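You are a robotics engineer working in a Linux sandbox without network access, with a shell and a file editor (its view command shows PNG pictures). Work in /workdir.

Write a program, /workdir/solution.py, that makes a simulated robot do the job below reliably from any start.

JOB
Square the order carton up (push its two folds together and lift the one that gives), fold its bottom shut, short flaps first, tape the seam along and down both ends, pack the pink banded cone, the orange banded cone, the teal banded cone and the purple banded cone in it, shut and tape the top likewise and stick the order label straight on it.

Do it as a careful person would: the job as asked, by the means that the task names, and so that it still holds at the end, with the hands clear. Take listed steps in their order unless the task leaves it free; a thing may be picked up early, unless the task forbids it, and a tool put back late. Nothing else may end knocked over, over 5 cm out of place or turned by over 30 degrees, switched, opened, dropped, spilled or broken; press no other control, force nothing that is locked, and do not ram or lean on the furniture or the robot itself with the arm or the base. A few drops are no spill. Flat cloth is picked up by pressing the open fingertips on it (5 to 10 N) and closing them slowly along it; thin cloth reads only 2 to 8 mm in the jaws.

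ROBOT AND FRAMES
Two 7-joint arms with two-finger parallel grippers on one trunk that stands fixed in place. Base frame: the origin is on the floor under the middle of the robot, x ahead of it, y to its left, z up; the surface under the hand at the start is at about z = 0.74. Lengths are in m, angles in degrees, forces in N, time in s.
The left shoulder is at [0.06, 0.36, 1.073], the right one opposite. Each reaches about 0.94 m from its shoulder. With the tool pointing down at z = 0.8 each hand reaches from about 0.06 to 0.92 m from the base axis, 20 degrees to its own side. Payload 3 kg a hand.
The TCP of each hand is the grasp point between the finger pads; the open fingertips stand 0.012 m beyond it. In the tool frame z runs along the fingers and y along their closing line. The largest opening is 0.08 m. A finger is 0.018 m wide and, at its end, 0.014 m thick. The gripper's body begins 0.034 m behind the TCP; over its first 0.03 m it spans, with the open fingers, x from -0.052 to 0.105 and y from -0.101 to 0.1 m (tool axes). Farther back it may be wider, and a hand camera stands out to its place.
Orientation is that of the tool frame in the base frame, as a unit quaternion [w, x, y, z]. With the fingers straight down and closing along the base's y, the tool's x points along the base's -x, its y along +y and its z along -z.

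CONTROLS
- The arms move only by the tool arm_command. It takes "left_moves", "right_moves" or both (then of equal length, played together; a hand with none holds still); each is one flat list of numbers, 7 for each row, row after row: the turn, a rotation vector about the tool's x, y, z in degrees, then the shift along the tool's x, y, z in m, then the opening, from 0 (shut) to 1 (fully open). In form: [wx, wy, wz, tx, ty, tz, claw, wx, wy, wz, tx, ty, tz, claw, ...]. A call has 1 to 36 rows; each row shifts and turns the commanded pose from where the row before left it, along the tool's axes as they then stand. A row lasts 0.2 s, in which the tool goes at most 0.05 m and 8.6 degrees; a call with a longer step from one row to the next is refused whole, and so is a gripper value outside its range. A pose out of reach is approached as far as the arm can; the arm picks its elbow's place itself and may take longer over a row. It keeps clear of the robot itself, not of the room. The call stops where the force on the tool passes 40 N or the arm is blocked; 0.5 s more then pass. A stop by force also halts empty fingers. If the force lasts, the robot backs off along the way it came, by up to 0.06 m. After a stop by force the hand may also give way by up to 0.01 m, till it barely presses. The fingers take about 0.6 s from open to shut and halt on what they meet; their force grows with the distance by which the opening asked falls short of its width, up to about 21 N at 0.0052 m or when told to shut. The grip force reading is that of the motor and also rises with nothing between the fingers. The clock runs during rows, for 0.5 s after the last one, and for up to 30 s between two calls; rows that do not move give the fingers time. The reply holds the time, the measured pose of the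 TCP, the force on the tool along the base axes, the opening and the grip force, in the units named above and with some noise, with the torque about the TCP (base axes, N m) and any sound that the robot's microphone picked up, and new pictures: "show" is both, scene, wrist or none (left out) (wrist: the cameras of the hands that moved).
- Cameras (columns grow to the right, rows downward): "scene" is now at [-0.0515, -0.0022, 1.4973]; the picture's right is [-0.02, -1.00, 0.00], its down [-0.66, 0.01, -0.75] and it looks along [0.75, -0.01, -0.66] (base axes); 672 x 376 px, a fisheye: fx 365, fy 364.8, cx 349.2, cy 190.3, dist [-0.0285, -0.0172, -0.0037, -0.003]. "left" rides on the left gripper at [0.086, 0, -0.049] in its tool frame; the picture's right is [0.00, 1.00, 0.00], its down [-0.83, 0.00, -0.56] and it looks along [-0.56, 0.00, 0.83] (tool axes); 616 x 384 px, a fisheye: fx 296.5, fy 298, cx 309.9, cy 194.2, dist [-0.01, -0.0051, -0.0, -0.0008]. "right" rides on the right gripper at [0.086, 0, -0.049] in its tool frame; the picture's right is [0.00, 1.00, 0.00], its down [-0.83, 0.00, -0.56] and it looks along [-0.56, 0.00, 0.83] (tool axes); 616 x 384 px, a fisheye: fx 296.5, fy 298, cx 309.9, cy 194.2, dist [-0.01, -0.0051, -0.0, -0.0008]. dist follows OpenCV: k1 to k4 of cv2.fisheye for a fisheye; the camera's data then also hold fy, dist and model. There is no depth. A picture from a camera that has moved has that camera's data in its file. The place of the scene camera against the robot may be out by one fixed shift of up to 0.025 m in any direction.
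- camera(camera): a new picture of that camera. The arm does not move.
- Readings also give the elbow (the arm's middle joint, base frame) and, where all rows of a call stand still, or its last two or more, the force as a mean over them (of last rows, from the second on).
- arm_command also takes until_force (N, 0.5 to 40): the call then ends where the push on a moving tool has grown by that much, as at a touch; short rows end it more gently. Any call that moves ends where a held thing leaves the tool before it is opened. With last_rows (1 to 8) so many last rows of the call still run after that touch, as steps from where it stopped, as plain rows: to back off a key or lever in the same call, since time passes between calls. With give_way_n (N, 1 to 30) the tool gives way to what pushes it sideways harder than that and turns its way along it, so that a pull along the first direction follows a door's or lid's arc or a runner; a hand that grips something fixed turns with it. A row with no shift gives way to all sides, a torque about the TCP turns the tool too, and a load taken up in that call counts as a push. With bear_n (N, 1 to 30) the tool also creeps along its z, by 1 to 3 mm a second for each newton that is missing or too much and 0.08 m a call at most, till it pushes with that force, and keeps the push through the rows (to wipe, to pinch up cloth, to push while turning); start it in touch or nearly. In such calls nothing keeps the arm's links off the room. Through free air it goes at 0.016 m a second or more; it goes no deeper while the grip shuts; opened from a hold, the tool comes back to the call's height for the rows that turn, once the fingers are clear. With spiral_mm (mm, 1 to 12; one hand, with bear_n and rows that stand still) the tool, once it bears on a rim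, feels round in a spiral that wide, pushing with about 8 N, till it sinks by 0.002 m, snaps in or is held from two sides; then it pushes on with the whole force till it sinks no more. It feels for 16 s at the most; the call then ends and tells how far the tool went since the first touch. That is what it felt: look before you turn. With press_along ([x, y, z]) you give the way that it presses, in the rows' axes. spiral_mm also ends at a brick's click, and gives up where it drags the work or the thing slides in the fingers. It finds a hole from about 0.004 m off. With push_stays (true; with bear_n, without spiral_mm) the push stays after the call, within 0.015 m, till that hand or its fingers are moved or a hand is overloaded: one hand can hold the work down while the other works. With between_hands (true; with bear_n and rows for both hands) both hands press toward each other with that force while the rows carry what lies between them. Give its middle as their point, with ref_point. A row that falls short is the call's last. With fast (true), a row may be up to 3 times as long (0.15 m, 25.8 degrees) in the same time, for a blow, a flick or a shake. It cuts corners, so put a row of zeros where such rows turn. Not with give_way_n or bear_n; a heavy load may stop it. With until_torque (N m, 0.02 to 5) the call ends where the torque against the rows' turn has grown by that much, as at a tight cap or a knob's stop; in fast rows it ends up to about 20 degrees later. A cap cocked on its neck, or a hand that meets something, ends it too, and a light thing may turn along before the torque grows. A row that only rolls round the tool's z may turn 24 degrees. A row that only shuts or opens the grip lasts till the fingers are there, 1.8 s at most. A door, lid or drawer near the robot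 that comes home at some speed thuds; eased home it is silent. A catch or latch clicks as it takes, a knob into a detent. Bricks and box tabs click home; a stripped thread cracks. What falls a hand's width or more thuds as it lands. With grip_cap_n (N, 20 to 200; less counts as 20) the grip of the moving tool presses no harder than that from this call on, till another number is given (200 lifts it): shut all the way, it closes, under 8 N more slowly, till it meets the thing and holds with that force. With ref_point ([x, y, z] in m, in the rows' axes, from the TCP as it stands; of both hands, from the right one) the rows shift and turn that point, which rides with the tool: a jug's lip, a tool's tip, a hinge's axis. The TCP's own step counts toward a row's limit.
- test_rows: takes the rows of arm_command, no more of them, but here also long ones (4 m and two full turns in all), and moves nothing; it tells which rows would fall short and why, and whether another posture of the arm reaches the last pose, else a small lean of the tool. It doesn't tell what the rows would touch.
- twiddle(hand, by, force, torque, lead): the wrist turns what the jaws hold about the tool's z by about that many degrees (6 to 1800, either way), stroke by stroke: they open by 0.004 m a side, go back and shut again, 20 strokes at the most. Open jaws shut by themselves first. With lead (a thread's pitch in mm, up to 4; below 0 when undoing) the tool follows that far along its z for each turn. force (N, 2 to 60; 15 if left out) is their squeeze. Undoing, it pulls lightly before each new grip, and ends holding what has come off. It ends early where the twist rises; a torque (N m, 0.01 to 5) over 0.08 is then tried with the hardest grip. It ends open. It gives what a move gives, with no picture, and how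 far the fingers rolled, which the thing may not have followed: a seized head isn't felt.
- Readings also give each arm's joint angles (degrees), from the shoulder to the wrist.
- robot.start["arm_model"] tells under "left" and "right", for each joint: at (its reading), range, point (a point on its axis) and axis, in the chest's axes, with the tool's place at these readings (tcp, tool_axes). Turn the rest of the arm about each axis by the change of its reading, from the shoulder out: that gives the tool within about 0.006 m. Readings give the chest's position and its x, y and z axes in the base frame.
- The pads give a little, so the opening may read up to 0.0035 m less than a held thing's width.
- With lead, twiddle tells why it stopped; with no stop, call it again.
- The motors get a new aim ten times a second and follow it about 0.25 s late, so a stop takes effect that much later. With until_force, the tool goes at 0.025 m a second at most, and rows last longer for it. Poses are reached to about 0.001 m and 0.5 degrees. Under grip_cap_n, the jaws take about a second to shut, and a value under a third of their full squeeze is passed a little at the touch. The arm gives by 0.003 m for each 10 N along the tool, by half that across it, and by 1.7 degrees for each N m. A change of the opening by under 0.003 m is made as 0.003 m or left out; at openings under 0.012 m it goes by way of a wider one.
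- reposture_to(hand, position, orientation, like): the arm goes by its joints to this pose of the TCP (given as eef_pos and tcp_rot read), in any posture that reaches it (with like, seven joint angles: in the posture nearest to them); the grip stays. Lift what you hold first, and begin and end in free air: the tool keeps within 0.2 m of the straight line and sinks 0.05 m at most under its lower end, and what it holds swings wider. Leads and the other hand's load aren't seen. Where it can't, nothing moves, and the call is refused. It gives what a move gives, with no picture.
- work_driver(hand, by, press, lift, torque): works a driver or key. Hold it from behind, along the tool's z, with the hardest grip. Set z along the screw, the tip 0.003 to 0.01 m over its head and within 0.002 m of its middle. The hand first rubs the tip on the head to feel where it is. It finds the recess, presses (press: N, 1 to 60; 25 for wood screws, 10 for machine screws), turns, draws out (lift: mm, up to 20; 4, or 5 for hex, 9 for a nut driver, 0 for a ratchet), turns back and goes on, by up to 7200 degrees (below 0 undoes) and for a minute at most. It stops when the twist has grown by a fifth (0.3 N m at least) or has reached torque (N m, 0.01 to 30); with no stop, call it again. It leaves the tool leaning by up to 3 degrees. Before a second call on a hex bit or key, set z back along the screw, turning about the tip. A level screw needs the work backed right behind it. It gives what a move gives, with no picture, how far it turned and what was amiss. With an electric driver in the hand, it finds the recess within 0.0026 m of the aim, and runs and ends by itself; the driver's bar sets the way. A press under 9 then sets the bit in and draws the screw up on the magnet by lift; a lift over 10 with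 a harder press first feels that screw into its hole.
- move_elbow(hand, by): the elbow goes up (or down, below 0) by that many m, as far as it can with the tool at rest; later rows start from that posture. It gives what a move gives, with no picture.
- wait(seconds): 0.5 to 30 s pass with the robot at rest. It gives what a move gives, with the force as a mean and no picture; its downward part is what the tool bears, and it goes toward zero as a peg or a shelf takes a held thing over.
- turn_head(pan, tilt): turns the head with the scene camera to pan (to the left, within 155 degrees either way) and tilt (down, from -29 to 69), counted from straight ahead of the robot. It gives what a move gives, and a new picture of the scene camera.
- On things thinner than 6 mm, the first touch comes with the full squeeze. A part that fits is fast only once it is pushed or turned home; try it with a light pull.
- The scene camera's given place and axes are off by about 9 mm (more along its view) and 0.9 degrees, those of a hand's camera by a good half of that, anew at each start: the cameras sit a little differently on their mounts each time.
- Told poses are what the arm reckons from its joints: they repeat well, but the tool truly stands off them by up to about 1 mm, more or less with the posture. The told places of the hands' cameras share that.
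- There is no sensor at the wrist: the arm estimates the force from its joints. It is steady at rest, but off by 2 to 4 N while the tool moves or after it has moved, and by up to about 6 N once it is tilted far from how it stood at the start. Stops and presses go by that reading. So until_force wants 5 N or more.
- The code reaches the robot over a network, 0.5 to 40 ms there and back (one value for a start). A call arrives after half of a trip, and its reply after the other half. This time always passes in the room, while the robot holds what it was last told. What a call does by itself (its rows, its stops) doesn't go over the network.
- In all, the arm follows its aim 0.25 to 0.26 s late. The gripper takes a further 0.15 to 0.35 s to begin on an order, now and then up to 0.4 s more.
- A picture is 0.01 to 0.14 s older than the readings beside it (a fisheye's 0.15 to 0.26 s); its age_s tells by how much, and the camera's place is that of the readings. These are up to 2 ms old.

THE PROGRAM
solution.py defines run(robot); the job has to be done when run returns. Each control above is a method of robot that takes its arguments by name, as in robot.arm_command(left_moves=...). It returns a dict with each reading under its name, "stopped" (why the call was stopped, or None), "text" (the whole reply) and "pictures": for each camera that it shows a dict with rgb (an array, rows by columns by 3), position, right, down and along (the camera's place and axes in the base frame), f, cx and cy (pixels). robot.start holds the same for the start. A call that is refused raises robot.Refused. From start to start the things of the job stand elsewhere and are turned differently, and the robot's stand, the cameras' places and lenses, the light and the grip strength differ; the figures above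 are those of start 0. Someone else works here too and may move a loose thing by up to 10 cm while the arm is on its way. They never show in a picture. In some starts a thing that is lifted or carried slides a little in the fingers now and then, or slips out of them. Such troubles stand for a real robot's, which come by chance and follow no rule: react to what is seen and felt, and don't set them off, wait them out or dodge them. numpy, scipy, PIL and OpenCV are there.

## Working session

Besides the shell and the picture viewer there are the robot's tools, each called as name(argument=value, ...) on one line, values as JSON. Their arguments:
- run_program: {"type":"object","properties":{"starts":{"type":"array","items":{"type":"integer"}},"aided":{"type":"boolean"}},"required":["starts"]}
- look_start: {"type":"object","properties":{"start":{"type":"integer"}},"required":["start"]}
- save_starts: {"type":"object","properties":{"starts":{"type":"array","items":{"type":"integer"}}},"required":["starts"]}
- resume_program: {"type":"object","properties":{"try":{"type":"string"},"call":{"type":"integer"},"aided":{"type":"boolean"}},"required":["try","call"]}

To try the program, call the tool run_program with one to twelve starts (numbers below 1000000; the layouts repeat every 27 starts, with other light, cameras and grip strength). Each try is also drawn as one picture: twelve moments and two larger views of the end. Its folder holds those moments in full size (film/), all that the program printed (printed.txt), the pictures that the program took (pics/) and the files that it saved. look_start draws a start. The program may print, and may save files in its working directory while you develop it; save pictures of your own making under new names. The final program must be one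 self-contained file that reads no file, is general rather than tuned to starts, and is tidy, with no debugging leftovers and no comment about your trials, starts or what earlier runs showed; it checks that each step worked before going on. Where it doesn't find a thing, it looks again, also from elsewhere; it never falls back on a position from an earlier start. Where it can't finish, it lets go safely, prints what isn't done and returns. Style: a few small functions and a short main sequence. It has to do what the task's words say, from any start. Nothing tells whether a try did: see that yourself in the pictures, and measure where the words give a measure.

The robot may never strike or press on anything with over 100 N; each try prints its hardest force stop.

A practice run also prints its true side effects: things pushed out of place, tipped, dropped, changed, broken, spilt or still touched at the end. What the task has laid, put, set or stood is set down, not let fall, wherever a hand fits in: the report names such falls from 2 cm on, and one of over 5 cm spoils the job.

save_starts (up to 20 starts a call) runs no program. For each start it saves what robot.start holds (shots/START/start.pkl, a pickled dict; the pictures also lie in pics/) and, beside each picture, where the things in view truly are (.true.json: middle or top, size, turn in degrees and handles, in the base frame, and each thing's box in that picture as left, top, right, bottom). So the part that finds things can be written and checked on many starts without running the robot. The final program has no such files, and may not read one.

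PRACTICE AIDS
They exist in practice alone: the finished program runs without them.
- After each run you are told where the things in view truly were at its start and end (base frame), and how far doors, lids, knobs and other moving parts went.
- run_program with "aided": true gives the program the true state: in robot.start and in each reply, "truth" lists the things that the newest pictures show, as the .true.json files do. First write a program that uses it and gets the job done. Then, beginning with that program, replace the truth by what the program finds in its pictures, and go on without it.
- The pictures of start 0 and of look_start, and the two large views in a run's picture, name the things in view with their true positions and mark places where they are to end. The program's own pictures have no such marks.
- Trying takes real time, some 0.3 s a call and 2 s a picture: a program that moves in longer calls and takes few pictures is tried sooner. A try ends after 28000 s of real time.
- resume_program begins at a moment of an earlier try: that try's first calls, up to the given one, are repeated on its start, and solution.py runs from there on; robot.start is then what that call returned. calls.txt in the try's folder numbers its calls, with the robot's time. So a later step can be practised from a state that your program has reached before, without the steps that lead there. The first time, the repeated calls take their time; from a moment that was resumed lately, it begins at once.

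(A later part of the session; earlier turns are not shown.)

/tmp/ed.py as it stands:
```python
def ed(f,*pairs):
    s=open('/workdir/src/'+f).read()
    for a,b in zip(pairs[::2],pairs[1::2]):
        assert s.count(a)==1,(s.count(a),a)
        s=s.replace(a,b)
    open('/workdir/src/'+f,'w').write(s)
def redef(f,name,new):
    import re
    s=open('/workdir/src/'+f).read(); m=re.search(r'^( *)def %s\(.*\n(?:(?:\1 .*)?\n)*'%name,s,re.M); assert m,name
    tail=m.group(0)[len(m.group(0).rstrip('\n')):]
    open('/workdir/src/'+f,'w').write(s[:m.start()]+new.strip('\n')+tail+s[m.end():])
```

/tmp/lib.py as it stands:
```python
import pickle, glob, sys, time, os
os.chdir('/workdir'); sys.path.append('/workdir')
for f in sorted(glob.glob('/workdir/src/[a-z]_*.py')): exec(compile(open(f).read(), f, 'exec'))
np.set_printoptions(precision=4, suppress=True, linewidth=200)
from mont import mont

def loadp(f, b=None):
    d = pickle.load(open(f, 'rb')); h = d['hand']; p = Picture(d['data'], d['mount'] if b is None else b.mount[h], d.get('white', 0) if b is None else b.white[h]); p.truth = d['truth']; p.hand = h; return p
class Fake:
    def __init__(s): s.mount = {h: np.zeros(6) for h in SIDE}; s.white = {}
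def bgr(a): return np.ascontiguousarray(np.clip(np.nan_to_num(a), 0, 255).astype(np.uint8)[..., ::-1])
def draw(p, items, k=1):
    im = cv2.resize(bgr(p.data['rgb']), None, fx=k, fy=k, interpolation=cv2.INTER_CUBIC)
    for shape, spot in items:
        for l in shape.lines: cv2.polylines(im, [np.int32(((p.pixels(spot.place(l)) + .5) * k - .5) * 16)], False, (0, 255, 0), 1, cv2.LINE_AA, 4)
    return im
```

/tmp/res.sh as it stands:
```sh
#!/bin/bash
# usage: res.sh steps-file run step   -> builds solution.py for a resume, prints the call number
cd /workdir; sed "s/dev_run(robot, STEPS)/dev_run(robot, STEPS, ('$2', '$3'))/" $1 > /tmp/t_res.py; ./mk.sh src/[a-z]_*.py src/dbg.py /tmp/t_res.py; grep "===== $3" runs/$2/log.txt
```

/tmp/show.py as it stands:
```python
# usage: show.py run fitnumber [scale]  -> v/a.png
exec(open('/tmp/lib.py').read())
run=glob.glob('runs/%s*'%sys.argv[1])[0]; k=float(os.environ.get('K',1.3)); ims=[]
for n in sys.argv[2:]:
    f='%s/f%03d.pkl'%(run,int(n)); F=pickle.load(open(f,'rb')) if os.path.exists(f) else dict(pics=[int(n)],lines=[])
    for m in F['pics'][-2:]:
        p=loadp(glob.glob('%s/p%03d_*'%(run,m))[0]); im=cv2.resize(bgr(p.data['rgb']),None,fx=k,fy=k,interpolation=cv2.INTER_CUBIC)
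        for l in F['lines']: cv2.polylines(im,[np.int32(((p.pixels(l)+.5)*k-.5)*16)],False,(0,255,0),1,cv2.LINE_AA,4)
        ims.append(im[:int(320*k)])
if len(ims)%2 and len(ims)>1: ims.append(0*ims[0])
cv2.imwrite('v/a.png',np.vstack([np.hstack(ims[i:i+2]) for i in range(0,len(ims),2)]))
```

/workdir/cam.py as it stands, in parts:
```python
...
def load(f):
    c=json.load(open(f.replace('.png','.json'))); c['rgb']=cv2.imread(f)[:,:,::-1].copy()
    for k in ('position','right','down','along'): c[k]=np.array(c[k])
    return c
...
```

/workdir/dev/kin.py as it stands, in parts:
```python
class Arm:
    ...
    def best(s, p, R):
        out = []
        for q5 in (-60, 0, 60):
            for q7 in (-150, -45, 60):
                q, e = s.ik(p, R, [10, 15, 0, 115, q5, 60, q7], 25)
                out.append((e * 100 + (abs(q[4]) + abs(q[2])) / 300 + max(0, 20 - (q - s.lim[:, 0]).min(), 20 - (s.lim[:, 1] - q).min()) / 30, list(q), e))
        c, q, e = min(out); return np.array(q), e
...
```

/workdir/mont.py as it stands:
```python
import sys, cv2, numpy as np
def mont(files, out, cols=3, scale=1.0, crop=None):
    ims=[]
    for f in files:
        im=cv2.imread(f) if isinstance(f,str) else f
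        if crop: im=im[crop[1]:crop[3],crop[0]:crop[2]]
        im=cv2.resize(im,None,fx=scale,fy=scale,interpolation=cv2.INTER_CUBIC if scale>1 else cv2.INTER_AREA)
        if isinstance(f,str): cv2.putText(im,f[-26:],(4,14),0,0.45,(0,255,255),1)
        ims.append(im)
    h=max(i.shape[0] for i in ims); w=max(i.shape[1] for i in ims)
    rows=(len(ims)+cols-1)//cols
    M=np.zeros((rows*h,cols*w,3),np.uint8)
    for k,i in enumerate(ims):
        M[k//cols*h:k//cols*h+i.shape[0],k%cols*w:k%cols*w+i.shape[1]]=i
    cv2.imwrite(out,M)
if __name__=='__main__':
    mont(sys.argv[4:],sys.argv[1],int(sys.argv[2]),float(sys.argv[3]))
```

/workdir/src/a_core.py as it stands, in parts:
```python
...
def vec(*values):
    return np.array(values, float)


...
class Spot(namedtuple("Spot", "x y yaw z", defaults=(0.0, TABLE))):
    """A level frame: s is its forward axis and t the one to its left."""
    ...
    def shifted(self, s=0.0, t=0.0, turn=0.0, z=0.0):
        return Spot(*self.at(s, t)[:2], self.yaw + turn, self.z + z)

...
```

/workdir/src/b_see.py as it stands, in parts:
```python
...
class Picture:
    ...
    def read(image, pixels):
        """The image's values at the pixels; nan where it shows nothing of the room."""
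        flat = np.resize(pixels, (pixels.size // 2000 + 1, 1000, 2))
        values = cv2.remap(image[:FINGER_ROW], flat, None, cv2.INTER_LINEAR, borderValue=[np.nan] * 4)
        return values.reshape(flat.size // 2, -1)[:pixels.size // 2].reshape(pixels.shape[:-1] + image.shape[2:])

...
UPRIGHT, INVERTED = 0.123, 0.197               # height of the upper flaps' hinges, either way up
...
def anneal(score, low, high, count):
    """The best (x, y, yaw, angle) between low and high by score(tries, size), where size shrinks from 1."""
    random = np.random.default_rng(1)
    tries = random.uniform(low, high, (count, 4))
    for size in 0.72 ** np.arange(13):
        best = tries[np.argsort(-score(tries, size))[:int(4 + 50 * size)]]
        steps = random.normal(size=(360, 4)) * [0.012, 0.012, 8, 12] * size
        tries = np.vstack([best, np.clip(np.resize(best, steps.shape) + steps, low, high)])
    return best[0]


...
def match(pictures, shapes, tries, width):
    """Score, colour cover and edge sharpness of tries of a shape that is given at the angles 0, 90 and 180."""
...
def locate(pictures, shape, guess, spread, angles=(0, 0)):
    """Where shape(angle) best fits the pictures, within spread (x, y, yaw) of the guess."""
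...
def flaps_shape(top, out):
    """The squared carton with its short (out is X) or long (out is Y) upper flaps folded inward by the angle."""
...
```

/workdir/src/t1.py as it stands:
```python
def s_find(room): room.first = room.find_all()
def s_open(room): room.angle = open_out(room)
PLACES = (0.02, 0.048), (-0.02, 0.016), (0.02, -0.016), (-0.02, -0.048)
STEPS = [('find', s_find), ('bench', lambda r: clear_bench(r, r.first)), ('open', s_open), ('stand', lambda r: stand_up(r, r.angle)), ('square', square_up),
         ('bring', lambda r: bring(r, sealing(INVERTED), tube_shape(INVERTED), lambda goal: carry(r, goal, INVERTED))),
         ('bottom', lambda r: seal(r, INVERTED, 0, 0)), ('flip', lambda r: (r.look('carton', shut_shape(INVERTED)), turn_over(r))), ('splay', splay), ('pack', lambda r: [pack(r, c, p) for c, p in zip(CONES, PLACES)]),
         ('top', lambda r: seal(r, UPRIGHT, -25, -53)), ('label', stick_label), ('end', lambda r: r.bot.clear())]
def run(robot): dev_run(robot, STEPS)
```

View /workdir/v/a.png

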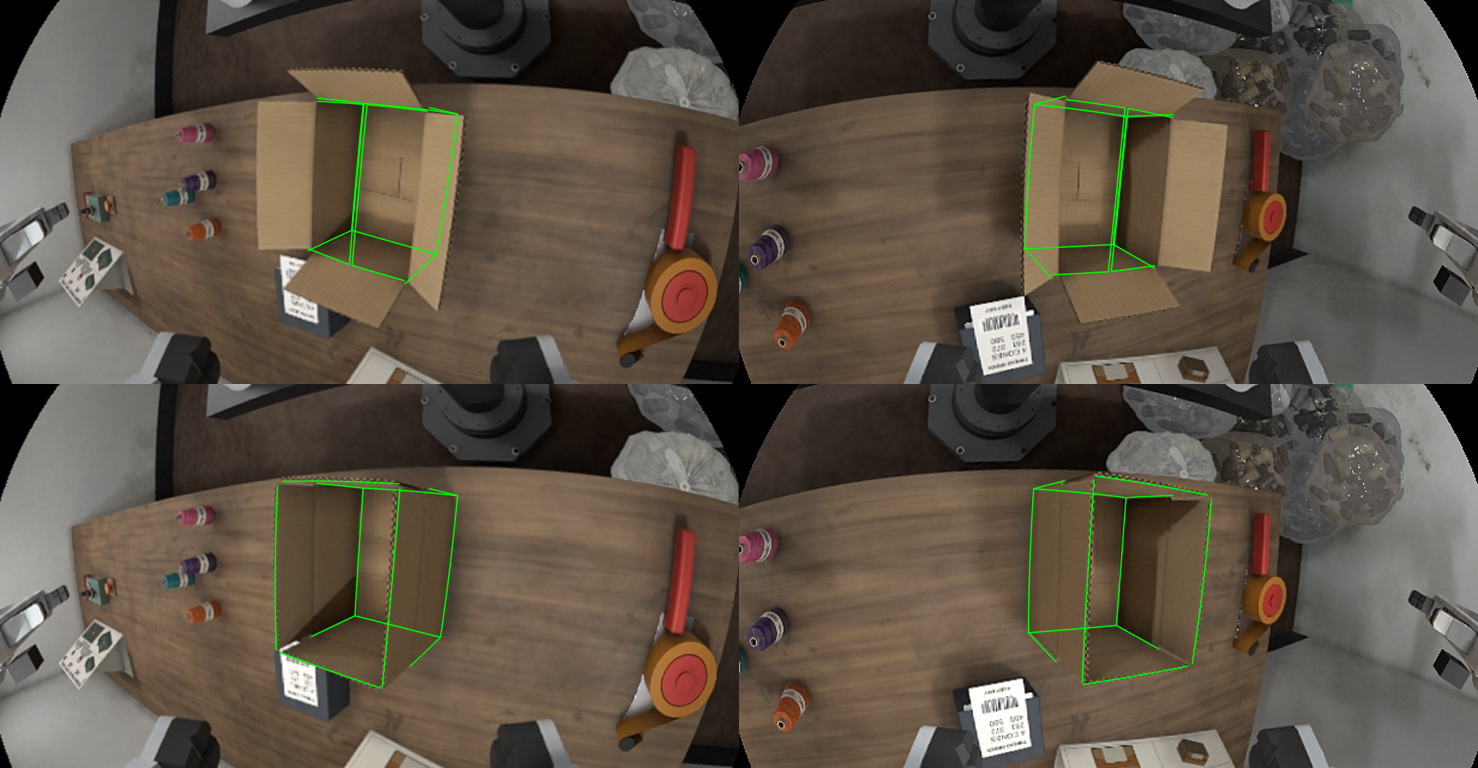

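```bash
cd /workdir; cat > /tmp/q8.py <<'E'
exec(open('/tmp/lib.py').read())
F=pickle.load(open('runs/055_start0/f040.pkl','rb')); P=[loadp(glob.glob('runs/055*/p%03d_*'%m)[0]) for m in (39,40)]
for out in (Y,X):
  sh=flaps_shape(UPRIGHT,out); S=[sh(a) for a in (0,90,180)]
  for ang in ((-80,0),(0,110)):
    f=locate(P,sh,Spot(*F['guess']),(.13,.13,40),ang); print(np.round(f.spot[:3],4),f[1:],match(P,S,vec(*f.spot[:3],f.angle)[None],1))
  tr=np.array([[.488,.002,-4.6,a] for a in range(-80,111,5)]); print(np.round(match(P,S,tr,2)[0],2))
E
python3 /tmp/q8.py
```

```text
[ 0.4889 -0.     -5.4182] (np.float64(-48.375336389467414), np.float64(0.8837531407674154), np.float64(0.5694917043050131)) (array([1.7948]), array([0.8838]), array([0.5695]))
[ 0.4874 -0.0014 -6.2813] (np.float64(85.90123148934839), np.float64(0.9030129909515381), np.float64(0.49164162741767037)) (array([1.4931]), array([0.903]), array([0.4916]))
[1.31 1.36 1.44 1.58 1.73 1.82 2.11 1.99 1.69 1.67 1.63 1.53 1.56 1.32 1.24 1.29 1.21 1.2  1.22 1.3  1.35 1.4  1.48 1.7  1.74 1.51 1.54 1.57 1.61 1.68 1.81 1.87 1.96 1.97 1.98 1.86 1.77 1.72 1.7 ]
[ 0.4886  0.0001 -5.6538] (np.float64(-24.402859201190562), np.float64(0.8884375095367432), np.float64(0.5275333628934973)) (array([1.6294]), array([0.8884]), array([0.5275]))
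[ 0.4856 -0.0074 -4.5373] (np.float64(16.564994145971475), np.float64(0.9055967330932617), np.float64(0.38649595485014077)) (array([1.0738]), array([0.9056]), array([0.3865]))
[1.32 1.34 1.35 1.33 1.28 1.24 1.25 1.28 1.27 1.47 1.81 2.03 1.76 1.42 1.34 1.26 1.33 1.45 1.43 1.48 1.5  1.53 1.4  1.3  1.28 1.27 1.33 1.33 1.38 1.43 1.51 1.6  1.62 1.62 1.59 1.53 1.48 1.45 1.41]
```

```bash
cd /workdir; cat > /tmp/e1.py <<'E'
exec(open('/tmp/ed.py').read())
ed('b_see.py','''low, high)])
    return best[0]''','''low, high)])
        tries[-80:, 3] = random.uniform(low[3], high[3], 80)
    return best[0]''','size=(360, 4)','size=(420, 4)')
E
python3 /tmp/e1.py; cat > /tmp/q8.py <<'E'
exec(open('/tmp/lib.py').read())
F=pickle.load(open('runs/055_start0/f040.pkl','rb')); P=[loadp(glob.glob('runs/055*/p%03d_*'%m)[0]) for m in (39,40)]
for out in (Y,X):
  for k in range(5):
    t=time.time(); f=locate(P,flaps_shape(UPRIGHT,out),Spot(*F['guess']).shifted(k*.01,-k*.015,k*3),(.13,.13,40),(-80,110)); print(np.round(f.spot[:3],4),np.round(f[1:],2),round(time.time()-t,1))
E
python3 /tmp/q8.py;  /tmp/res.sh src/t1.py 055_start0 splay
```

```text
[ 0.4889  0.0001 -5.4726] [-48.36   0.88   0.57] 0.2
[ 0.4889  0.     -5.4388] [-48.23   0.88   0.57] 0.2
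[ 0.4889  0.0001 -5.5493] [-48.34   0.89   0.57] 0.2
[ 0.4889  0.0001 -5.4688] [-48.34   0.88   0.57] 0.2
[ 0.489   0.0001 -5.425 ] [-48.25   0.88   0.57] 0.2
[ 0.4887  0.     -5.6268] [-24.61   0.89   0.53] 0.2
[ 0.4887 -0.0002 -5.6353] [-24.51   0.89   0.53] 0.2
[ 0.4887  0.0001 -5.6419] [-24.46   0.89   0.53] 0.2
[ 0.4887  0.0002 -5.6903] [-24.48   0.89   0.53] 0.2
[ 0.4888 -0.     -5.6084] [-24.49   0.89   0.53] 0.2
===== splay after call 293
```

resume_program(try="055_start0", call=293, aided=true)

```text
start 0: the program ran to its end; ended at 1073 s after 323 calls; force stops 11, the hardest at 51 N; side effects: none; picture: runs/056_start0/film.png
truly, at the start (base frame, m): pink banded cone middle [0.464, -0.086, 0.787], turned -110.0 degrees; order carton inside top [0.523, 0.246, 0.818], turned -102.0 degrees; orange banded cone middle [0.514, -0.206, 0.787], turned 45.0 degrees; teal banded cone middle [0.559, -0.075, 0.787], turned 72.0 degrees; purple banded cone middle [0.384, -0.12, 0.787], turned 94.0 degrees; order label middle [0.684, -0.153, 0.815], turned -90.0 degrees; label feeder middle [0.71, -0.153, 0.777], turned -90.0 degrees; order carton left bottom flap middle [0.49, 0.284, 0.748], turned to 0.0 degrees (shut 90.0, open 0.0); order carton left wall middle [0.583, 0.264, 0.748], turned to 2.0 degrees (shut 90.0, open 0.0); red tape gun middle [0.549, 0.434, 0.769], turned 1.0 degrees; order carton front bottom flap middle [0.48, 0.255, 0.742], turned to 0.0 degrees (shut 90.0, open 0.0); order carton left top flap middle [0.676, 0.244, 0.748], turned to 0.0 degrees (shut 90.0, open 0.0); order carton front top flap middle [0.673, 0.214, 0.742], turned to 0.0 degrees (shut 90.0, open 0.0); order carton back wall middle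 [0.545, 0.088, 0.751], turned to 178.0 degrees (shut 90.0, open 0.0); order carton back bottom flap middle [0.449, 0.109, 0.751], turned to 0.0 degrees (shut 90.0, open 0.0); order carton right bottom flap middle [0.446, 0.079, 0.744], turned to -0.0 degrees (shut 90.0, open 0.0)
truly, at the end (base frame, m): order carton middle [0.6, 0.167, 0.804], turned 37.0 degrees; pink banded cone middle [0.591, 0.131, 0.766], turned -56.0 degrees; orange banded cone middle [0.628, 0.106, 0.793], turned 93.0 degrees; teal banded cone middle [0.67, 0.1, 0.793], turned 115.0 degrees; purple banded cone middle [0.665, 0.059, 0.793], turned 132.0 degrees; order label middle [0.684, -0.153, 0.815], turned -90.0 degrees; order carton front top flap middle [0.603, 0.163, 0.902], turned to 5.9 degrees (shut 90.0, open 0.0); order carton back top flap middle [0.689, 0.046, 0.901], turned to 6.1 degrees (shut 90.0, open 0.0); order carton left top flap middle [0.59, 0.063, 0.867], turned to 79.0 degrees (shut 90.0, open 0.0); order carton right top flap middle [0.701, 0.146, 0.865], turned to 82.1 degrees (shut 90.0, open 0.0); order carton back wall middle [0.691, 0.043, 0.802], turned to 89.8 degrees (shut 90.0, open 0.0); order carton left wall middle [0.56, 0.041, 0.803], turned to 90.2 degrees (shut 90.0, open 0.0); order carton right wall middle [0.732, 0.169, 0.803], turned to 90.2 degrees (shut 90.0, open 0.0); label feeder middle [0.71, -0.153, 0.777], turned -90.0 degrees; red tape gun middle [0.556, 0.438, 0.769], turned 3.0 degrees
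truly, parts that move: order carton left bottom flap turns from 90 (shut) to 0 (open) degrees: 0 at the start, 0 to 90 on the way, 89.7 at the end; order carton left wall turns from 90 (shut) to 0 (open) degrees: 2 at the start, 2 to 92.3 on the way, 90.2 at the end; order carton front bottom flap turns from 90 (shut) to 0 (open) degrees: 0 at the start, 0 to 90.2 on the way, 89.5 at the end; order carton left top flap turns from 90 (shut) to 0 (open) degrees: 0 at the start, -23.2 to 87.2 on the way, 79 at the end; order carton front top flap turns from 90 (shut) to 0 (open) degrees: 0 at the start, -49.1 to 27.6 on the way, 5.9 at the end; order carton back wall turns from 90 (shut) to 0 (open) degrees: 178 at the start, 87.7 to 178 on the way, 89.8 at the end; order carton back bottom flap turns from 90 (shut) to 0 (open) degrees: 0 at the start, 0 to 90.3 on the way, 89.5 at the end; order carton right bottom flap turns from 90 (shut) to 0 (open) degrees: -0 at the start, -0 to 90 on the way, 89.7 at the end
FAILED top Failed('the seam could not be taped')
```

```bash
cd /workdir; cut -c1-190 runs/056_start0/log.txt
```

```text
===== splay after call 293
[298 517] splay | l 498,120,999 e0,0,0 a0 F-3,0,1 o80 | r 478,-116,999 e0,1,0 a0 F1,3,-1 o80 
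[303 529] splay | l 647,-27,1005 e0,0,0 a0 F-2,-1,0 o80 | r 328,30,1006 e-1,0,0 a0 F1,3,-2 o80 
  fit flap_angle/look [39, 40] card 484,-0,-5.7 a-49 c0.86 s0.57 guess 488,1,-4.6 true 484,3,-4.6 btf=-49 bw=88 ftf=-49 ltf=-23 lw=92 rtf=-26 rw=92
===== pack after call 311
[315 547] pick_cone/approach | r 405,-470,880 e0,-1,0 a0 F1,2,1 o68 
  fit pick_cone/approach [41] pink 404,-470,0.0 a0 c0.85 s0.64 guess 405,-470,0.0
[318 551] pack/pick_cone | r 404,-470,826 e0,0,0 a0 F-1,1,1 o68 
[319 553] pack/pick_cone | r 404,-471,826 e0,0,0 a0 F-1,1,0 o33 
[320 554] pack/pick_cone | r 404,-471,941 e0,-1,0 a0 F0,1,-3 o33 
[321 558] pack/put_cone | r 497,46,864 e-1,0,1 a0 F1,2,-1 o33 
[322 560] pack/put_cone | r 498,46,833 e0,0,0 a0 F2,1,-2 o33 
[323 561] pack/put_cone | r 498,46,833 e0,0,1 a0 F2,1,-2 o45 
[324 563] pack/put_cone | r 498,46,1043 e0,0,0 a0 F0,0,-2 o45 
[328 569] pick_cone/approach | r 625,-470,880 e0,0,0 a0 F0,2,0 o68 
  fit pick_cone/approach [42] orange 626,-469,0.0 a0 c0.70 s0.66 guess 625,-470,0.0
[331 573] pack/pick_cone | r 626,-469,826 e0,0,0 a0 F-1,2,2 o68 
[332 575] pack/pick_cone | r 626,-469,826 e0,0,0 a0 F-1,1,2 o32 
[333 576] pack/pick_cone | r 625,-469,940 e-1,0,-1 a0 F0,3,-3 o32 
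[334 580] pack/put_cone | r 475,17,863 e-1,1,-1 a0 F-2,2,0 o32 
[335 582] pack/put_cone | r 476,17,832 e0,0,0 a0 F0,2,-3 o32 
[336 584] pack/put_cone | r 476,17,832 e0,0,-1 a0 F0,1,-2 o44 
[337 585] pack/put_cone | r 475,17,1042 e-1,0,0 a0 F0,2,-1 o44 
[341 594] pick_cone/approach | r 555,-570,880 e0,0,0 a0 F-1,2,0 o68 
  fit pick_cone/approach [43] teal 554,-570,0.0 a0 c0.83 s0.71 guess 555,-570,0.0
[344 597] pack/pick_cone | r 554,-570,826 e0,0,0 a0 F0,2,1 o68 
[345 600] pack/pick_cone | r 554,-570,826 e0,0,0 a0 F0,2,1 o33 
[346 601] pack/pick_cone | r 553,-570,940 e-1,1,0 a0 F-1,1,-2 o33 
[347 606] pack/put_cone | r 493,-17,864 e1,0,1 a0 F1,3,-2 o33 
[348 608] pack/put_cone | r 492,-17,833 e1,0,1 a0 F0,2,-3 o33 
[349 609] pack/put_cone | r 492,-17,834 e1,0,1 a0 F0,2,-2 o45 
[350 610] pack/put_cone | r 492,-18,1042 e0,-1,0 a0 F-1,3,-1 o45 
[354 618] pick_cone/approach | r 515,-469,880 e0,1,0 a0 F0,3,0 o68 
  fit pick_cone/approach [44] purple 514,-471,0.0 a0 c0.79 s0.73 guess 515,-470,0.0
[357 621] pack/pick_cone | r 513,-471,826 e-1,0,1 a0 F-1,3,0 o68 
[358 623] pack/pick_cone | r 513,-471,826 e0,0,0 a0 F-1,3,2 o33 
[359 624] pack/pick_cone | r 513,-470,941 e-1,1,0 a0 F1,3,-3 o33 
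[360 628] pack/put_cone | r 469,-47,864 e0,0,0 a0 F0,1,0 o33 
[361 630] pack/put_cone | r 469,-47,833 e0,1,1 a0 F1,2,-1 o33 
[362 631] pack/put_cone | r 469,-47,833 e0,1,1 a0 F1,2,0 o45 
[363 633] pack/put_cone | r 470,-47,1042 e0,0,0 a0 F0,2,-2 o45 
===== top after call 363
[368 645] seal/fold_short | l 685,-36,908 e1,0,0 a0 F-2,-2,1 o80 | r 284,36,908 e0,0,0 a0 F0,1,-1 o80 
[369 651] seal/fold_short | l 595,-27,970 e1,0,0 a0 F-1,1,0 o80 | r 374,27,970 e0,0,0 a0 F-1,2,-2 o80 
  fit flap_angle/look [45, 46] card 483,-3,-6.4 a82 c0.97 s0.49 guess 484,-0,-5.7 true 484,3,-5.1 btf=-49 bw=88 ftf=-49 ltf=79 lw=92 rtf=82 rw=92
[382 675] seal/fold_long | l 499,146,883 e0,0,1 a0 F-4,2,2 o80 | r 466,-152,883 e0,0,0 a0 F3,2,-4 o80 
[383 677] seal/fold_long | l 496,75,915 e8,29,40 a0 F-3,7,3 o80 !q6,14,12,136,83,59,-145 | r 479,-82,912 e1,-29,38 a0 F1,-2,-2 o80 !q7,8,13,144,100,52,-149 STOP stopped in row 10 (right hand
[384 678] seal/fold_long | l 499,80,904 e10,33,32 a15 F-3,8,5 o80 !q9,13,12,136,78,50,-139 | r 480,-85,904 e2,-37,22 a20 F2,-3,-2 o80 !q11,7,15,142,91,39,-138 STOP stopped in row 4 (left han
[385 680] seal/fold_long | r 510,-73,896 e-20,-59,14 a24 F1,-2,-1 o80 !q14,12,15,136,74,31,-124 STOP stopped in row 6 (right hand): the force on the tool passed its limit 
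[386 682] seal/fold_long | r 528,-59,886 e-1,-45,17 a16 F1,-3,-1 o80 !q16,16,13,131,61,30,-119 STOP stopped in row 9 (right hand): the force on the tool passed its limit 
[387 684] seal/fold_long | l 500,178,1009 e-1,25,9 a5 F-3,1,2 o80 !q7,-9,6,143,53,50,-116 
[388 686] fly/clear | l 484,294,1188 e-16,23,8 a5 F-2,2,3 o80 !q0,-24,-5,130,36,79,-106 
  fit seal/look [47] card 486,27,2.0 a90 c1.00 s0.34 guess 483,-3,-6.4 true 488,33,4.0 bbf=90 btf=-2 bw=90 ftf=3 ltf=79 lw=90 rbf=90 rtf=82 rw=90
[396 700] take_gun/approach | l 599,418,990 e0,0,0 a0 F-2,0,0 o64 
  fit take_gun/approach [48] red 694,390,1.8 a0 c1.00 s0.66 guess 692,387,1.0
[399 702] seal/take_gun | l 511,417,820 e0,0,0 a0 F-4,-2,0 o64 
[400 705] seal/take_gun | l 511,417,771 e0,0,1 a0 F-2,0,2 o64 
[401 706] seal/take_gun | l 511,417,770 e0,0,0 a0 F-2,-1,2 o22 
[402 708] seal/take_gun | l 510,417,870 e-1,0,0 a0 F-1,-1,-4 o22 
[403 709] seal/take_gun | l 511,418,1070 e-1,0,0 a0 F-2,0,-4 o22 
  slip -0.3 mm 29.5 deg
[409 720] seal/run_tape | l 309,21,992 e0,0,-1 a1 F-7,3,1 o22 T-0.06 
[410 721] seal/run_tape | l 317,22,991 e-1,1,-1 a1 F-10,4,0 o22 T-0.33 
[411 722] run_tape/press | l 321,22,991 e-1,1,-2 a1 F-10,5,-1 o22 T-0.27 
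[412 723] run_tape/press | l 324,22,991 e-2,0,-2 a1 F-8,5,0 o23 T-0.31 
[413 723] run_tape/press | l 329,22,991 e-1,1,-2 a1 F-8,5,-1 o23 T-0.31 
[414 724] run_tape/press | l 333,23,991 e0,1,-2 a1 F-8,5,-1 o23 T-0.28 
[415 725] run_tape/press | l 337,22,991 e0,1,-2 a1 F-7,3,-2 o23 T-0.10 
[416 726] run_tape/press | l 342,22,990 e-1,1,-2 a1 F-8,5,-2 o23 T-0.26 
[417 727] run_tape/press | l 346,22,991 e-1,0,-1 a1 F-8,5,-3 o22 T-0.20 
[418 728] run_tape/press | l 351,22,992 e0,0,-1 a1 F-6,4,-2 o22 T-0.14 
[419 734] seal/run_tape | l 429,27,1060 e-3,2,-3 a2 F-18,12,-8 o24 T0.82 
[420 735] run_tape/press | l 429,27,1060 e-3,2,-1 a1 F-19,10,-1 o24 T0.80 
[421 736] seal/run_tape | r 495,-48,903 e7,-10,3 a1 F6,-8,2 o80 
[422 737] seal/run_tape | r 488,-39,870 e-1,-1,1 a1 F1,2,-3 o80 
[424 746] seal/run_tape | l 710,35,1033 e1,1,0 a0 F-5,2,-4 o22 T0.43 
[425 751] seal/run_tape | l 746,36,959 e1,0,0 a0 F-4,2,0 o22 T0.25 
[426 752] seal/run_tape | l 704,35,988 e1,0,-1 a0 F-3,2,-3 o22 T0.29 
[427 754] seal/run_tape | l 734,36,977 e1,0,-1 a0 F-6,2,-2 o22 T0.12 
[428 759] seal/run_tape | l 489,187,1128 e1,0,-1 a1 F-3,1,-2 o22 T0.27 
[429 760] seal/run_tape | r 488,-39,941 e-1,0,1 a1 F1,3,-3 o80 
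  slip 10.0 mm 32.4 deg
[435 769] seal/put_gun | l 501,417,881 e0,0,1 a0 F-3,0,-2 o22 
[436 772] seal/put_gun | l 502,417,773 e1,0,2 a0 F-5,-1,6 o22 
[437 774] seal/put_gun | l 502,417,773 e1,0,2 a0 F-3,-1,2 o64 
[438 775] seal/put_gun | l 501,416,871 e0,0,0 a0 F-1,0,0 o64 
  fit seal/look [51, 52] card 596,60,-28.8 a90 c0.90 s0.45 guess 486,27,2.0 true 598,64,-28.6 btf=-2 bw=90 ftf=-9 ltf=79 lw=90 rtf=82
  fit flap_angle/look [53, 54] card 598,65,-29.0 a-6 c0.97 s0.40 guess 596,60,-28.8 true 598,64,-28.6 btf=-2 bw=90 ftf=-9 ltf=79 lw=90 rtf=82 rw=90
[459 810] seal/fold_long | l 654,166,925 e0,0,1 a0 F-2,2,0 o80 | r 543,-36,924 e0,-1,0 a0 F2,2,-4 o80 
[460 812] seal/fold_long | l 638,134,919 e15,26,44 a1 F-2,4,1 o80 !q8,39,-3,94,57,88,-138 | r 565,-6,909 e-10,-28,35 a0 F0,-3,-2 o80 !q16,20,16,126,131,32,-155 STOP stopped in row 8 (right h
[461 813] seal/fold_long | l 641,141,904 e18,32,33 a13 F-1,6,2 o80 !q12,36,-5,97,52,79,-137 | r 566,-8,900 e-11,-34,18 a18 F-1,-2,-1 o80 !q18,22,19,122,112,16,-135 STOP stopped in row 4 (rig
[462 814] seal/fold_long | r 610,-6,891 e-27,-43,9 a21 F-1,-1,-1 o80 !q24,27,12,117,65,15,-94 STOP stopped in row 6 (right hand): the force on the tool passed its limit 
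[463 817] seal/fold_long | r 638,7,877 e1,-30,8 a9 F0,-5,-1 o80 !q26,32,6,109,49,24,-89 STOP stopped in row 11 (right hand): the force on the tool passed its limit
[464 819] seal/fold_long | l 683,242,1013 e8,39,13 a7 F-2,1,2 o80 !q10,25,-11,94,40,79,-128 
[465 822] fly/clear | l 492,289,1184 e-8,19,4 a7 F-2,1,0 o80 !q11,-15,-15,121,30,90,-121 
  fit seal/look [55] card 609,47,-7.2 a90 c1.00 s0.39 guess 598,65,-29.0 true 617,109,-12.1 bbf=90 bw=90 fbf=90 ftf=4 ltf=79 lw=90 rbf=90 rtf=82 rw=90
[473 836] take_gun/approach | l 602,421,990 e0,1,0 a0 F-3,-1,2 o64 
  fit take_gun/approach [56] red 697,392,2.5 a0 c1.00 s0.67 guess 694,390,1.8
[476 839] seal/take_gun | l 514,418,820 e0,0,1 a0 F-2,-1,2 o64 
[477 841] seal/take_gun | l 514,418,770 e0,0,0 a0 F-3,1,1 o64 
[478 843] seal/take_gun | l 514,417,770 e0,0,0 a0 F-4,0,3 o22 
[479 845] seal/take_gun | l 514,418,870 e0,0,0 a0 F-3,-1,-5 o22 
[480 846] seal/take_gun | l 514,418,1070 e0,1,0 a0 F-2,-1,-3 o22 
  slip -0.3 mm 27.8 deg
[486 856] seal/run_tape | l 432,69,992 e-1,0,0 a1 F-5,2,-2 o22 T-0.05 
[487 856] seal/run_tape | l 442,68,993 e0,0,0 a0 F-4,3,-2 o22 T0.04 
[488 857] run_tape/press | l 446,68,993 e0,0,0 a0 F-5,2,-2 o22 T0.04 
[489 858] run_tape/press | l 449,67,993 e0,0,0 a0 F-5,4,-3 o22 T0.06 
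[490 859] run_tape/press | l 453,67,992 e0,0,0 a0 F-5,3,-3 o22 T0.06 
[491 859] run_tape/press | l 456,66,993 e-1,0,0 a0 F-5,2,-2 o22 T0.11 
[492 860] run_tape/press | l 461,66,993 e0,0,1 a0 F-6,2,-2 o22 T0.09 
[493 861] run_tape/press | l 464,65,993 e0,0,1 a0 F-4,2,-2 o22 T0.23 
[494 862] run_tape/press | l 469,64,992 e-1,0,0 a0 F-6,3,-2 o22 T-0.08 
[495 863] run_tape/press | l 472,64,993 e0,-1,0 a0 F-6,3,-2 o22 T-0.07 
[496 869] seal/run_tape | l 549,60,1061 e-4,6,-2 a1 F-11,16,-3 o22 T0.41 
[497 870] run_tape/press | l 549,60,1061 e-4,6,0 a1 F-11,16,3 o22 T0.33 
[498 870] seal/run_tape | r 638,6,883 e38,24,-17 a9 F1,1,-1 o80 !q26,32,6,109,48,25,-89 STOP stopped in row 2 (right hand): the arm was blocked; the commanded pose
[499 873] seal/run_tape | r 600,-17,869 e-1,0,0 a0 F2,2,-1 o80 
[501 880] seal/run_tape | l 774,33,1046 e-54,14,12 a9 F-2,4,-2 o22 T0.40 !q8,70,8,26,58,98,-64 
[502 881] seal/run_tape | l 774,33,1046 e-91,18,86 a19 F-2,4,-2 o22 T0.39 !q8,70,8,26,58,98,-64 
[503 883] seal/run_tape | l 725,39,1060 e-97,19,71 a20 F0,3,-2 o22 T0.55 !q7,39,7,76,61,80,-94 
[504 885] seal/run_tape | l 756,36,1058 e-96,19,81 a19 F-6,4,-2 o22 T0.21 !q7,49,7,59,58,86,-85 
[505 889] seal/run_tape | l 502,227,1122 e-132,22,-7 a19 F-2,2,-2 o22 T0.13 !q-2,-16,-3,139,67,77,-142 
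[506 890] seal/run_tape | r 600,-17,940 e0,1,0 a0 F1,2,-4 o80 
[507 893] fly/clear | l 358,291,1123 e-142,21,-57 a19 F-3,2,-1 o22 !q-9,-42,-11,160,54,87,-141 | r 500,-268,1179 e0,2,-1 a0 F2,3,-2 o80 
  slip 1.6 mm 28.3 deg
[512 900] seal/put_gun | l 512,418,880 e0,0,0 a0 F-3,-1,-3 o22 
[513 902] seal/put_gun | l 512,417,772 e0,0,1 a0 F-2,0,0 o22 
[514 904] seal/put_gun | l 512,418,771 e0,0,0 a0 F-2,-1,1 o64 
[515 905] seal/put_gun | l 512,417,871 e0,0,0 a0 F-2,0,-1 o64 
  fit seal/look [59, 60] card 694,103,21.3 a90 c0.85 s0.45 guess 609,47,-7.2 true 695,105,21.7 btf=-5 bw=90 ftf=-7 ltf=79 lw=90 rtf=81 rw=90
  fit flap_angle/look [61, 62] card 695,104,21.5 a-6 c0.99 s0.47 guess 694,103,21.3 true 695,105,21.7 btf=-5 bw=90 ftf=-7 ltf=79 lw=90 rtf=81 rw=90
[536 945] seal/fold_long | l 653,212,924 e0,0,0 a0 F-4,1,3 o80 | r 738,-3,924 e0,0,0 a0 F-1,3,-3 o80 
[537 947] seal/fold_long | l 674,181,911 e-3,30,37 a0 F-5,5,4 o80 !q4,26,2,118,94,51,-138 | r 728,29,913 e14,-29,39 a1 F3,1,-5 o80 !q12,59,10,61,56,76,-117 STOP stopped in row 8 (left hand):
[538 948] seal/fold_long | l 675,186,898 e-2,35,27 a14 F-5,6,5 o80 !q8,26,1,117,84,43,-129 | r 730,27,906 e18,-35,24 a19 F2,-2,0 o80 !q17,56,5,63,48,71,-113 STOP stopped in row 4 (left hand)
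[539 950] seal/fold_long | r 758,54,899 e16,-63,17 a22 F2,-2,-1 o80 !q23,72,1,33,36,79,-102 STOP stopped in row 7 (right hand): the force on the tool passed its limit 
[540 951] seal/fold_long | r 758,56,899 e16,-61,30 a21 F6,-6,2 o80 !q22,76,1,26,35,81,-100 
[541 953] seal/fold_long | l 634,261,1002 e-4,10,2 a3 F-1,0,2 o80 
  fit seal/look [63] card 688,128,27.6 a90 c1.00 s0.41 guess 695,104,21.5 true 688,130,27.3 bbf=90 btf=2 bw=90 ftf=4 lbf=90 ltf=79 lw=90 rbf=90 rtf=82 rw=90
[550 970] take_gun/approach | l 604,422,990 e0,0,0 a0 F-2,-1,-1 o64 
  fit take_gun/approach [64] red 699,395,3.1 a0 c1.00 s0.68 guess 697,392,2.5
[553 973] seal/take_gun | l 516,418,820 e0,-1,0 a0 F-2,-1,1 o64 
[554 975] seal/take_gun | l 516,418,770 e0,0,0 a0 F-2,-1,2 o64 
[555 977] seal/take_gun | l 516,418,770 e0,0,0 a0 F-2,-1,2 o22 
[556 978] seal/take_gun | l 515,418,870 e0,0,0 a1 F-2,-1,-4 o22 
[557 980] seal/take_gun | l 516,418,1070 e0,0,0 a0 F-2,0,-4 o22 
  slip -0.9 mm 28.3 deg
[563 990] seal/run_tape | l 530,46,992 e-1,0,0 a0 F-5,3,1 o22 T0.09 
[564 990] seal/run_tape | l 537,49,992 e-2,0,0 a1 F-10,2,0 o22 T-0.18 
[565 991] run_tape/press | l 540,51,992 e-2,0,0 a1 F-7,1,-1 o22 T-0.18 
[566 992] run_tape/press | l 544,53,992 e-1,0,0 a1 F-8,1,-1 o22 T-0.33 
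[567 993] run_tape/press | l 546,54,992 e-2,0,0 a1 F-10,3,0 o22 T-0.34 
[568 993] run_tape/press | l 549,56,992 e-2,0,0 a1 F-8,2,-2 o22 T-0.06 
[569 994] run_tape/press | l 553,58,992 e-2,0,0 a1 F-9,1,0 o22 T-0.02 
[570 995] run_tape/press | l 557,60,992 e-1,0,0 a0 F-9,2,-1 o22 T-0.19 
[571 996] run_tape/press | l 560,61,992 e-2,-1,0 a0 F-9,2,0 o22 T-0.44 
[572 997] run_tape/press | l 563,62,992 e-2,-1,0 a0 F-9,3,0 o22 T-0.10 
[573 998] run_tape/press | l 566,64,992 e-1,-1,0 a0 F-7,1,0 o22 T-0.13 
[574 1004] seal/run_tape | l 640,103,1063 e0,1,0 a0 F-6,2,0 o22 T-0.08 
[575 1005] run_tape/press | l 640,103,1061 e0,1,0 a1 F-5,3,2 o22 T-0.07 
[576 1005] run_tape/press | l 640,103,1059 e0,0,1 a1 F-4,4,2 o22 T-0.05 
[577 1006] run_tape/press | l 640,103,1057 e0,1,0 a1 F-5,3,2 o22 T0.03 
[578 1007] run_tape/press | l 640,103,1055 e0,1,0 a1 F-4,4,2 o22 T0.11 
[579 1008] run_tape/press | l 640,103,1053 e0,1,0 a0 F-5,4,2 o22 T-0.03 
[580 1008] run_tape/press | l 640,103,1052 e0,0,0 a1 F-4,2,2 o22 T0.06 
[581 1009] run_tape/press | l 640,103,1050 e0,1,0 a0 F-5,2,2 o22 T0.04 
[582 1010] run_tape/press | l 640,104,1048 e0,1,0 a0 F-4,3,1 o22 T0.04 
[583 1012] seal/run_tape | r 717,19,926 e-1,-50,26 a20 F0,1,-1 o80 !q22,44,0,80,53,57,-106 
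[584 1013] seal/run_tape | r 717,21,899 e-1,-49,30 a20 F4,0,7 o80 !q22,47,1,79,54,57,-108 
[586 1022] seal/run_tape | l 885,231,1020 e0,1,0 a0 F-3,3,-2 o22 T0.35 
[587 1023] seal/run_tape | l 889,233,1017 e-28,-15,70 a9 F-2,4,-2 o22 T0.42 !q-5,74,6,25,65,82,-50 
[588 1025] seal/run_tape | l 848,211,1039 e-32,-17,63 a8 F-2,2,-2 o22 T0.28 !q-4,45,6,70,68,66,-77 
[589 1027] seal/run_tape | l 876,226,1033 e-31,-15,68 a9 F-4,1,-2 o22 T0.28 !q-5,55,5,55,66,72,-70 
[590 1031] seal/run_tape | l 571,247,1146 e-50,-26,30 a8 F-3,1,-2 o22 T-0.05 !q-4,-18,6,140,80,50,-118 
[591 1032] seal/run_tape | r 717,16,964 e-1,-53,24 a20 F2,1,-2 o80 !q22,40,0,81,51,59,-104 
[592 1036] fly/clear | l 443,241,1193 e-57,-29,13 a9 F-2,2,-1 o22 !q-4,-48,5,157,73,54,-104 | r 405,-254,1187 e-95,17,7 a20 F2,4,-2 o80 !q10,-35,-12,140,37,83,-105 
  slip 1.8 mm 31.5 deg
[597 1043] seal/put_gun | l 513,418,881 e0,0,1 a0 F-1,1,-2 o22 
[598 1045] seal/put_gun | l 514,418,772 e0,0,1 a0 F-3,-1,3 o22 
[599 1047] seal/put_gun | l 513,418,771 e0,0,0 a0 F-3,0,0 o64 
[600 1048] seal/put_gun | l 514,419,870 e0,1,-1 a0 F0,-1,0 o64 
[601 1051] fly/clear | l 499,269,1180 e-1,-1,0 a0 F-4,0,1 o64 | r 405,-254,1188 e-95,16,8 a20 F1,3,-2 o80 !q10,-35,-12,140,37,83,-105 
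  fit seal/look [67, 68] card 647,102,36.5 a90 c0.92 s0.41 guess 688,128,27.6 true 646,105,36.9 btf=6 bw=90 ftf=6 ltf=79 lw=90 rtf=82 rw=90
  fit flap_angle/look [69, 70] card 647,104,36.6 a6 c0.88 s0.45 guess 647,102,36.5 true 646,105,36.9 btf=6 bw=90 ftf=6 ltf=79 lw=90 rtf=82 rw=90
   try: fn(room)
         ~~^^^^^^
  File "solution.py", line 1318, in <lambda>
    ('top', lambda r: seal(r, UPRIGHT, -25, -53)), ('label', stick_label), ('end', lambda r: r.bot.clear())]
                      ~~~~^^^^^^^^^^^^^^^^^^^^^^
  File "solution.py", line 1160, in seal
    for _ in attempts("the seam could not be taped"):
             ~~~~~~~~^^^^^^^^^^^^^^^^^^^^^^^^^^^^^^^
  File "solution.py", line 849, in attempts
    raise Failed(what)
<run_path>.Failed: the seam could not be taped
```

```bash
cd /workdir; for r in runs/03[4-9]* runs/04[0-2]*; do if tail -14 $r/solution.py | grep -q "close_short(b,c,s,-"; then echo == $r; tail -14 $r/solution.py | grep -E "pack|close_|splay" | cut -c1-220; grep -E "^     (F|b|f)" $r/printed.txt | cut -c1-140 | tail -22; fi; done; ls runs/056_start0/film
```

```text
== runs/037_start16
        b.truth=dict(T); pack(b,c,s,n+' banded cone',ds,dt)
    close_short(b,c,s,-25); c,s,t=boxf(b,.125); b.tr('cone')
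    close_long(b,c,s,-53); c,s,t=boxf(b,.125)
     F [1.2, 0.0, 8.2] [-1.4, -1.4, 1.5]
     bbf=90.0 btf=7.6 bw=90.0 ftf=-2.1 lbf=89.8 ltf=79.0 lw=90.0 rbf=89.8 rtf=80.2 rw=90.0 None None
     bbf=90.0 btf=11.0 bw=90.2 fbf=90.1 ftf=-3.6 ltf=79.0 lw=89.8 rbf=89.8 rtf=80.1 rw=89.8 None None
     box [0.593  0.0715 0.865 ] 17.7
     F [1.9, -0.4, 0.4] [-3.8, 2.9, -1.3]
     bbf=90.0 btf=-19.6 bw=90.2 fbf=90.1 ftf=-4.4 ltf=78.7 lw=89.8 rbf=89.8 rtf=80.0 rw=89.8 None None
     box [0.592 0.144 0.865] 4.9
     F [1.1, -1.0, -3.4] T [0.11, 0.42, 0.07] 0.0219 R [-6.2, 1.8, 1.1]
     F [2.8, 0.6, -2.9] T [0.24, 0.36, -0.12] 0.0219 R [-5.3, 4.5, -0.7]
     F [4.2, 1.1, -4.7] T [0.12, 0.04, -0.2] 0.0219 R [-5.9, 4.4, -1.2]
     F [4.2, 1.2, -3.8] T [0.16, -0.03, -0.19] 0.0219 R [-5.4, 4.2, -0.8]
     bbf=90.0 btf=-18.6 bw=90.2 ftf=-4.4 ltf=78.7 lw=89.8 rbf=89.7 rtf=79.9 rw=89.8 None None
     F [3.2, 1.3, -3.2] [0.1, 2.1, 2.2]
     F [1.3, 2.6, 5.7] T [-0.61, 2.53, -0.83] 0.041 R [8.9, 3.3, -14.8]
     bbf=89.9 btf=-22.2 bw=90.2 ftf=-4.5 lbf=89.7 ltf=98.9 lw=89.8 rtf=103.5 rw=89.8 None None
     F [0.9, 2.9, 5.1] T [-0.25, 1.35, -0.15] 0.0262 R [-3.6, 1.2, 2.5]
     bbf=90.0 btf=-22.5 bw=90.2 ftf=-4.5 lbf=89.7 ltf=95.7 lw=89.8 rtf=129.3 rw=89.8 None None
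     F [-0.1, 1.6, -2.0] T [0.05, 0.57, -0.07] 0.0258 R [-4.5, 1.0, 2.3]
     F [-2.6, 0.9, 1.9] T [-0.15, 0.92, -0.19] 0.0258 R [-1.5, 2.0, 2.1]
     F [3.5, 1.8, -3.9] T [0.17, -0.09, -0.19] 0.0219 R [-3.0, 1.5, 2.5]
     bbf=89.9 btf=-22.0 bw=90.2 ftf=-4.5 lbf=89.7 ltf=99.3 lw=89.8 rtf=84.7 [0.619, 0.141, 0.748] 3.0
     btf=-12.3 bw=90.2 fbf=89.9 ftf=-15.9 ltf=78.4 rbf=89.7 rtf=84.4 rw=89.8 [0.531, 0.304, 0.748] 20.0
== runs/038_start16
    close_short(b,c,s,-25); c,s,t=boxf(b,.123); b.tr('cone')
    close_long(b,c,s,-53); c,s,t=boxf(b,.123)
     F [3.2, -5.0, 16.1] [-6.0, 3.4, 12.8]
     bbf=90.0 btf=90.4 bw=90.2 fbf=90.1 ftf=90.4 lbf=89.8 ltf=92.0 lw=89.8 rbf=89.8 rtf=92.1 rw=89.8 None None
     bbf=90.0 btf=42.5 bw=90.2 fbf=90.1 ftf=42.5 lbf=89.8 ltf=90.7 lw=89.8 rbf=89.8 rtf=91.8 rw=89.8 None None
     box [0.596 0.063 0.863] 17.9
     F [1.6, -0.8, 0.4] [-3.4, 3.2, 4.4]
     bbf=90.0 btf=47.4 bw=90.3 fbf=90.1 ftf=49.4 ltf=90.6 lw=89.7 rbf=89.8 rtf=91.8 rw=89.7 [0.595, 0.071, 0.748] 13.0
     box [0.5955 0.0715 0.863 ] 12.7
     F [0.3, -0.8, -3.2] T [0.03, 0.43, 0.11] 0.0219 R [-5.8, 1.6, 4.2]
     F [1.2, 0.6, -3.7] T [0.08, 0.43, -0.15] 0.0219 R [-5.4, 3.1, 2.4]
     F [3.7, 0.2, -4.8] T [0.04, 0.0, -0.15] 0.0219 R [-5.1, 3.2, 2.1]
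     F [-1.8, 0.3, -6.5] T [-0.21, 0.56, 0.08] 0.022 R [-3.2, 1.2, 2.0]
     bbf=90.0 btf=48.0 bw=90.3 fbf=90.0 ftf=50.2 ltf=90.6 rbf=89.7 rtf=91.7 rw=89.7 [0.601, 0.069, 0.748] 15.0
     F [2.2, 0.5, -7.7] [-7.4, 1.6, 24.9]
     F [-8.7, 1.0, -0.5] T [-0.34, 0.95, -0.06] 0.0255 R [-4.0, 1.8, 23.3]
     bbf=90.0 btf=91.4 bw=90.3 fbf=90.0 ftf=20.9 ltf=105.6 lw=89.7 rtf=107.5 rw=89.7 [0.596, 0.023, 0.748] 23.0
     F [-8.4, 1.0, -0.5] T [-0.33, 0.94, -0.08] 0.0255 R [-3.8, 1.9, 23.0]
     bbf=90.0 btf=91.4 bw=90.3 fbf=90.0 ftf=20.9 ltf=105.6 lw=89.7 rtf=107.5 rw=89.7 [0.596, 0.023, 0.748] 23.0
     F [0.4, 1.9, -4.8] T [0.03, 0.45, -0.06] 0.0241 R [-3.4, 0.9, 23.1]
     F [-1.9, -0.8, -10.4] T [-0.2, 0.97, -0.32] 0.026 R [-1.7, 2.7, 23.2]
     F [4.4, 1.2, -3.9] T [0.19, -0.01, -0.12] 0.0219 R [-2.3, 2.0, 23.0]
     bbf=90.0 btf=91.6 bw=90.3 fbf=90.0 ftf=25.3 ltf=108.7 lw=89.7 rtf=110.8 rw=89.7 [0.596, 0.024, 0.748] 22.0
     btf=50.3 bw=90.3 ftf=25.3 lbf=89.7 ltf=90.7 lw=89.7 rtf=91.8 rw=89.7 [0.595, 0.024, 0.748] 22.0
00_450s.png
01_508s.png
02_535s.png
03_597s.png
04_630s.png
05_700s.png
06_737s.png
07_819s.png
08_863s.png
09_962s.png
10_1013s.png
11_1073s.png
```

```bash
cd /workdir; K=1.2 python3 /tmp/show.py 056 46 44 47
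```

```text
(no output)
```

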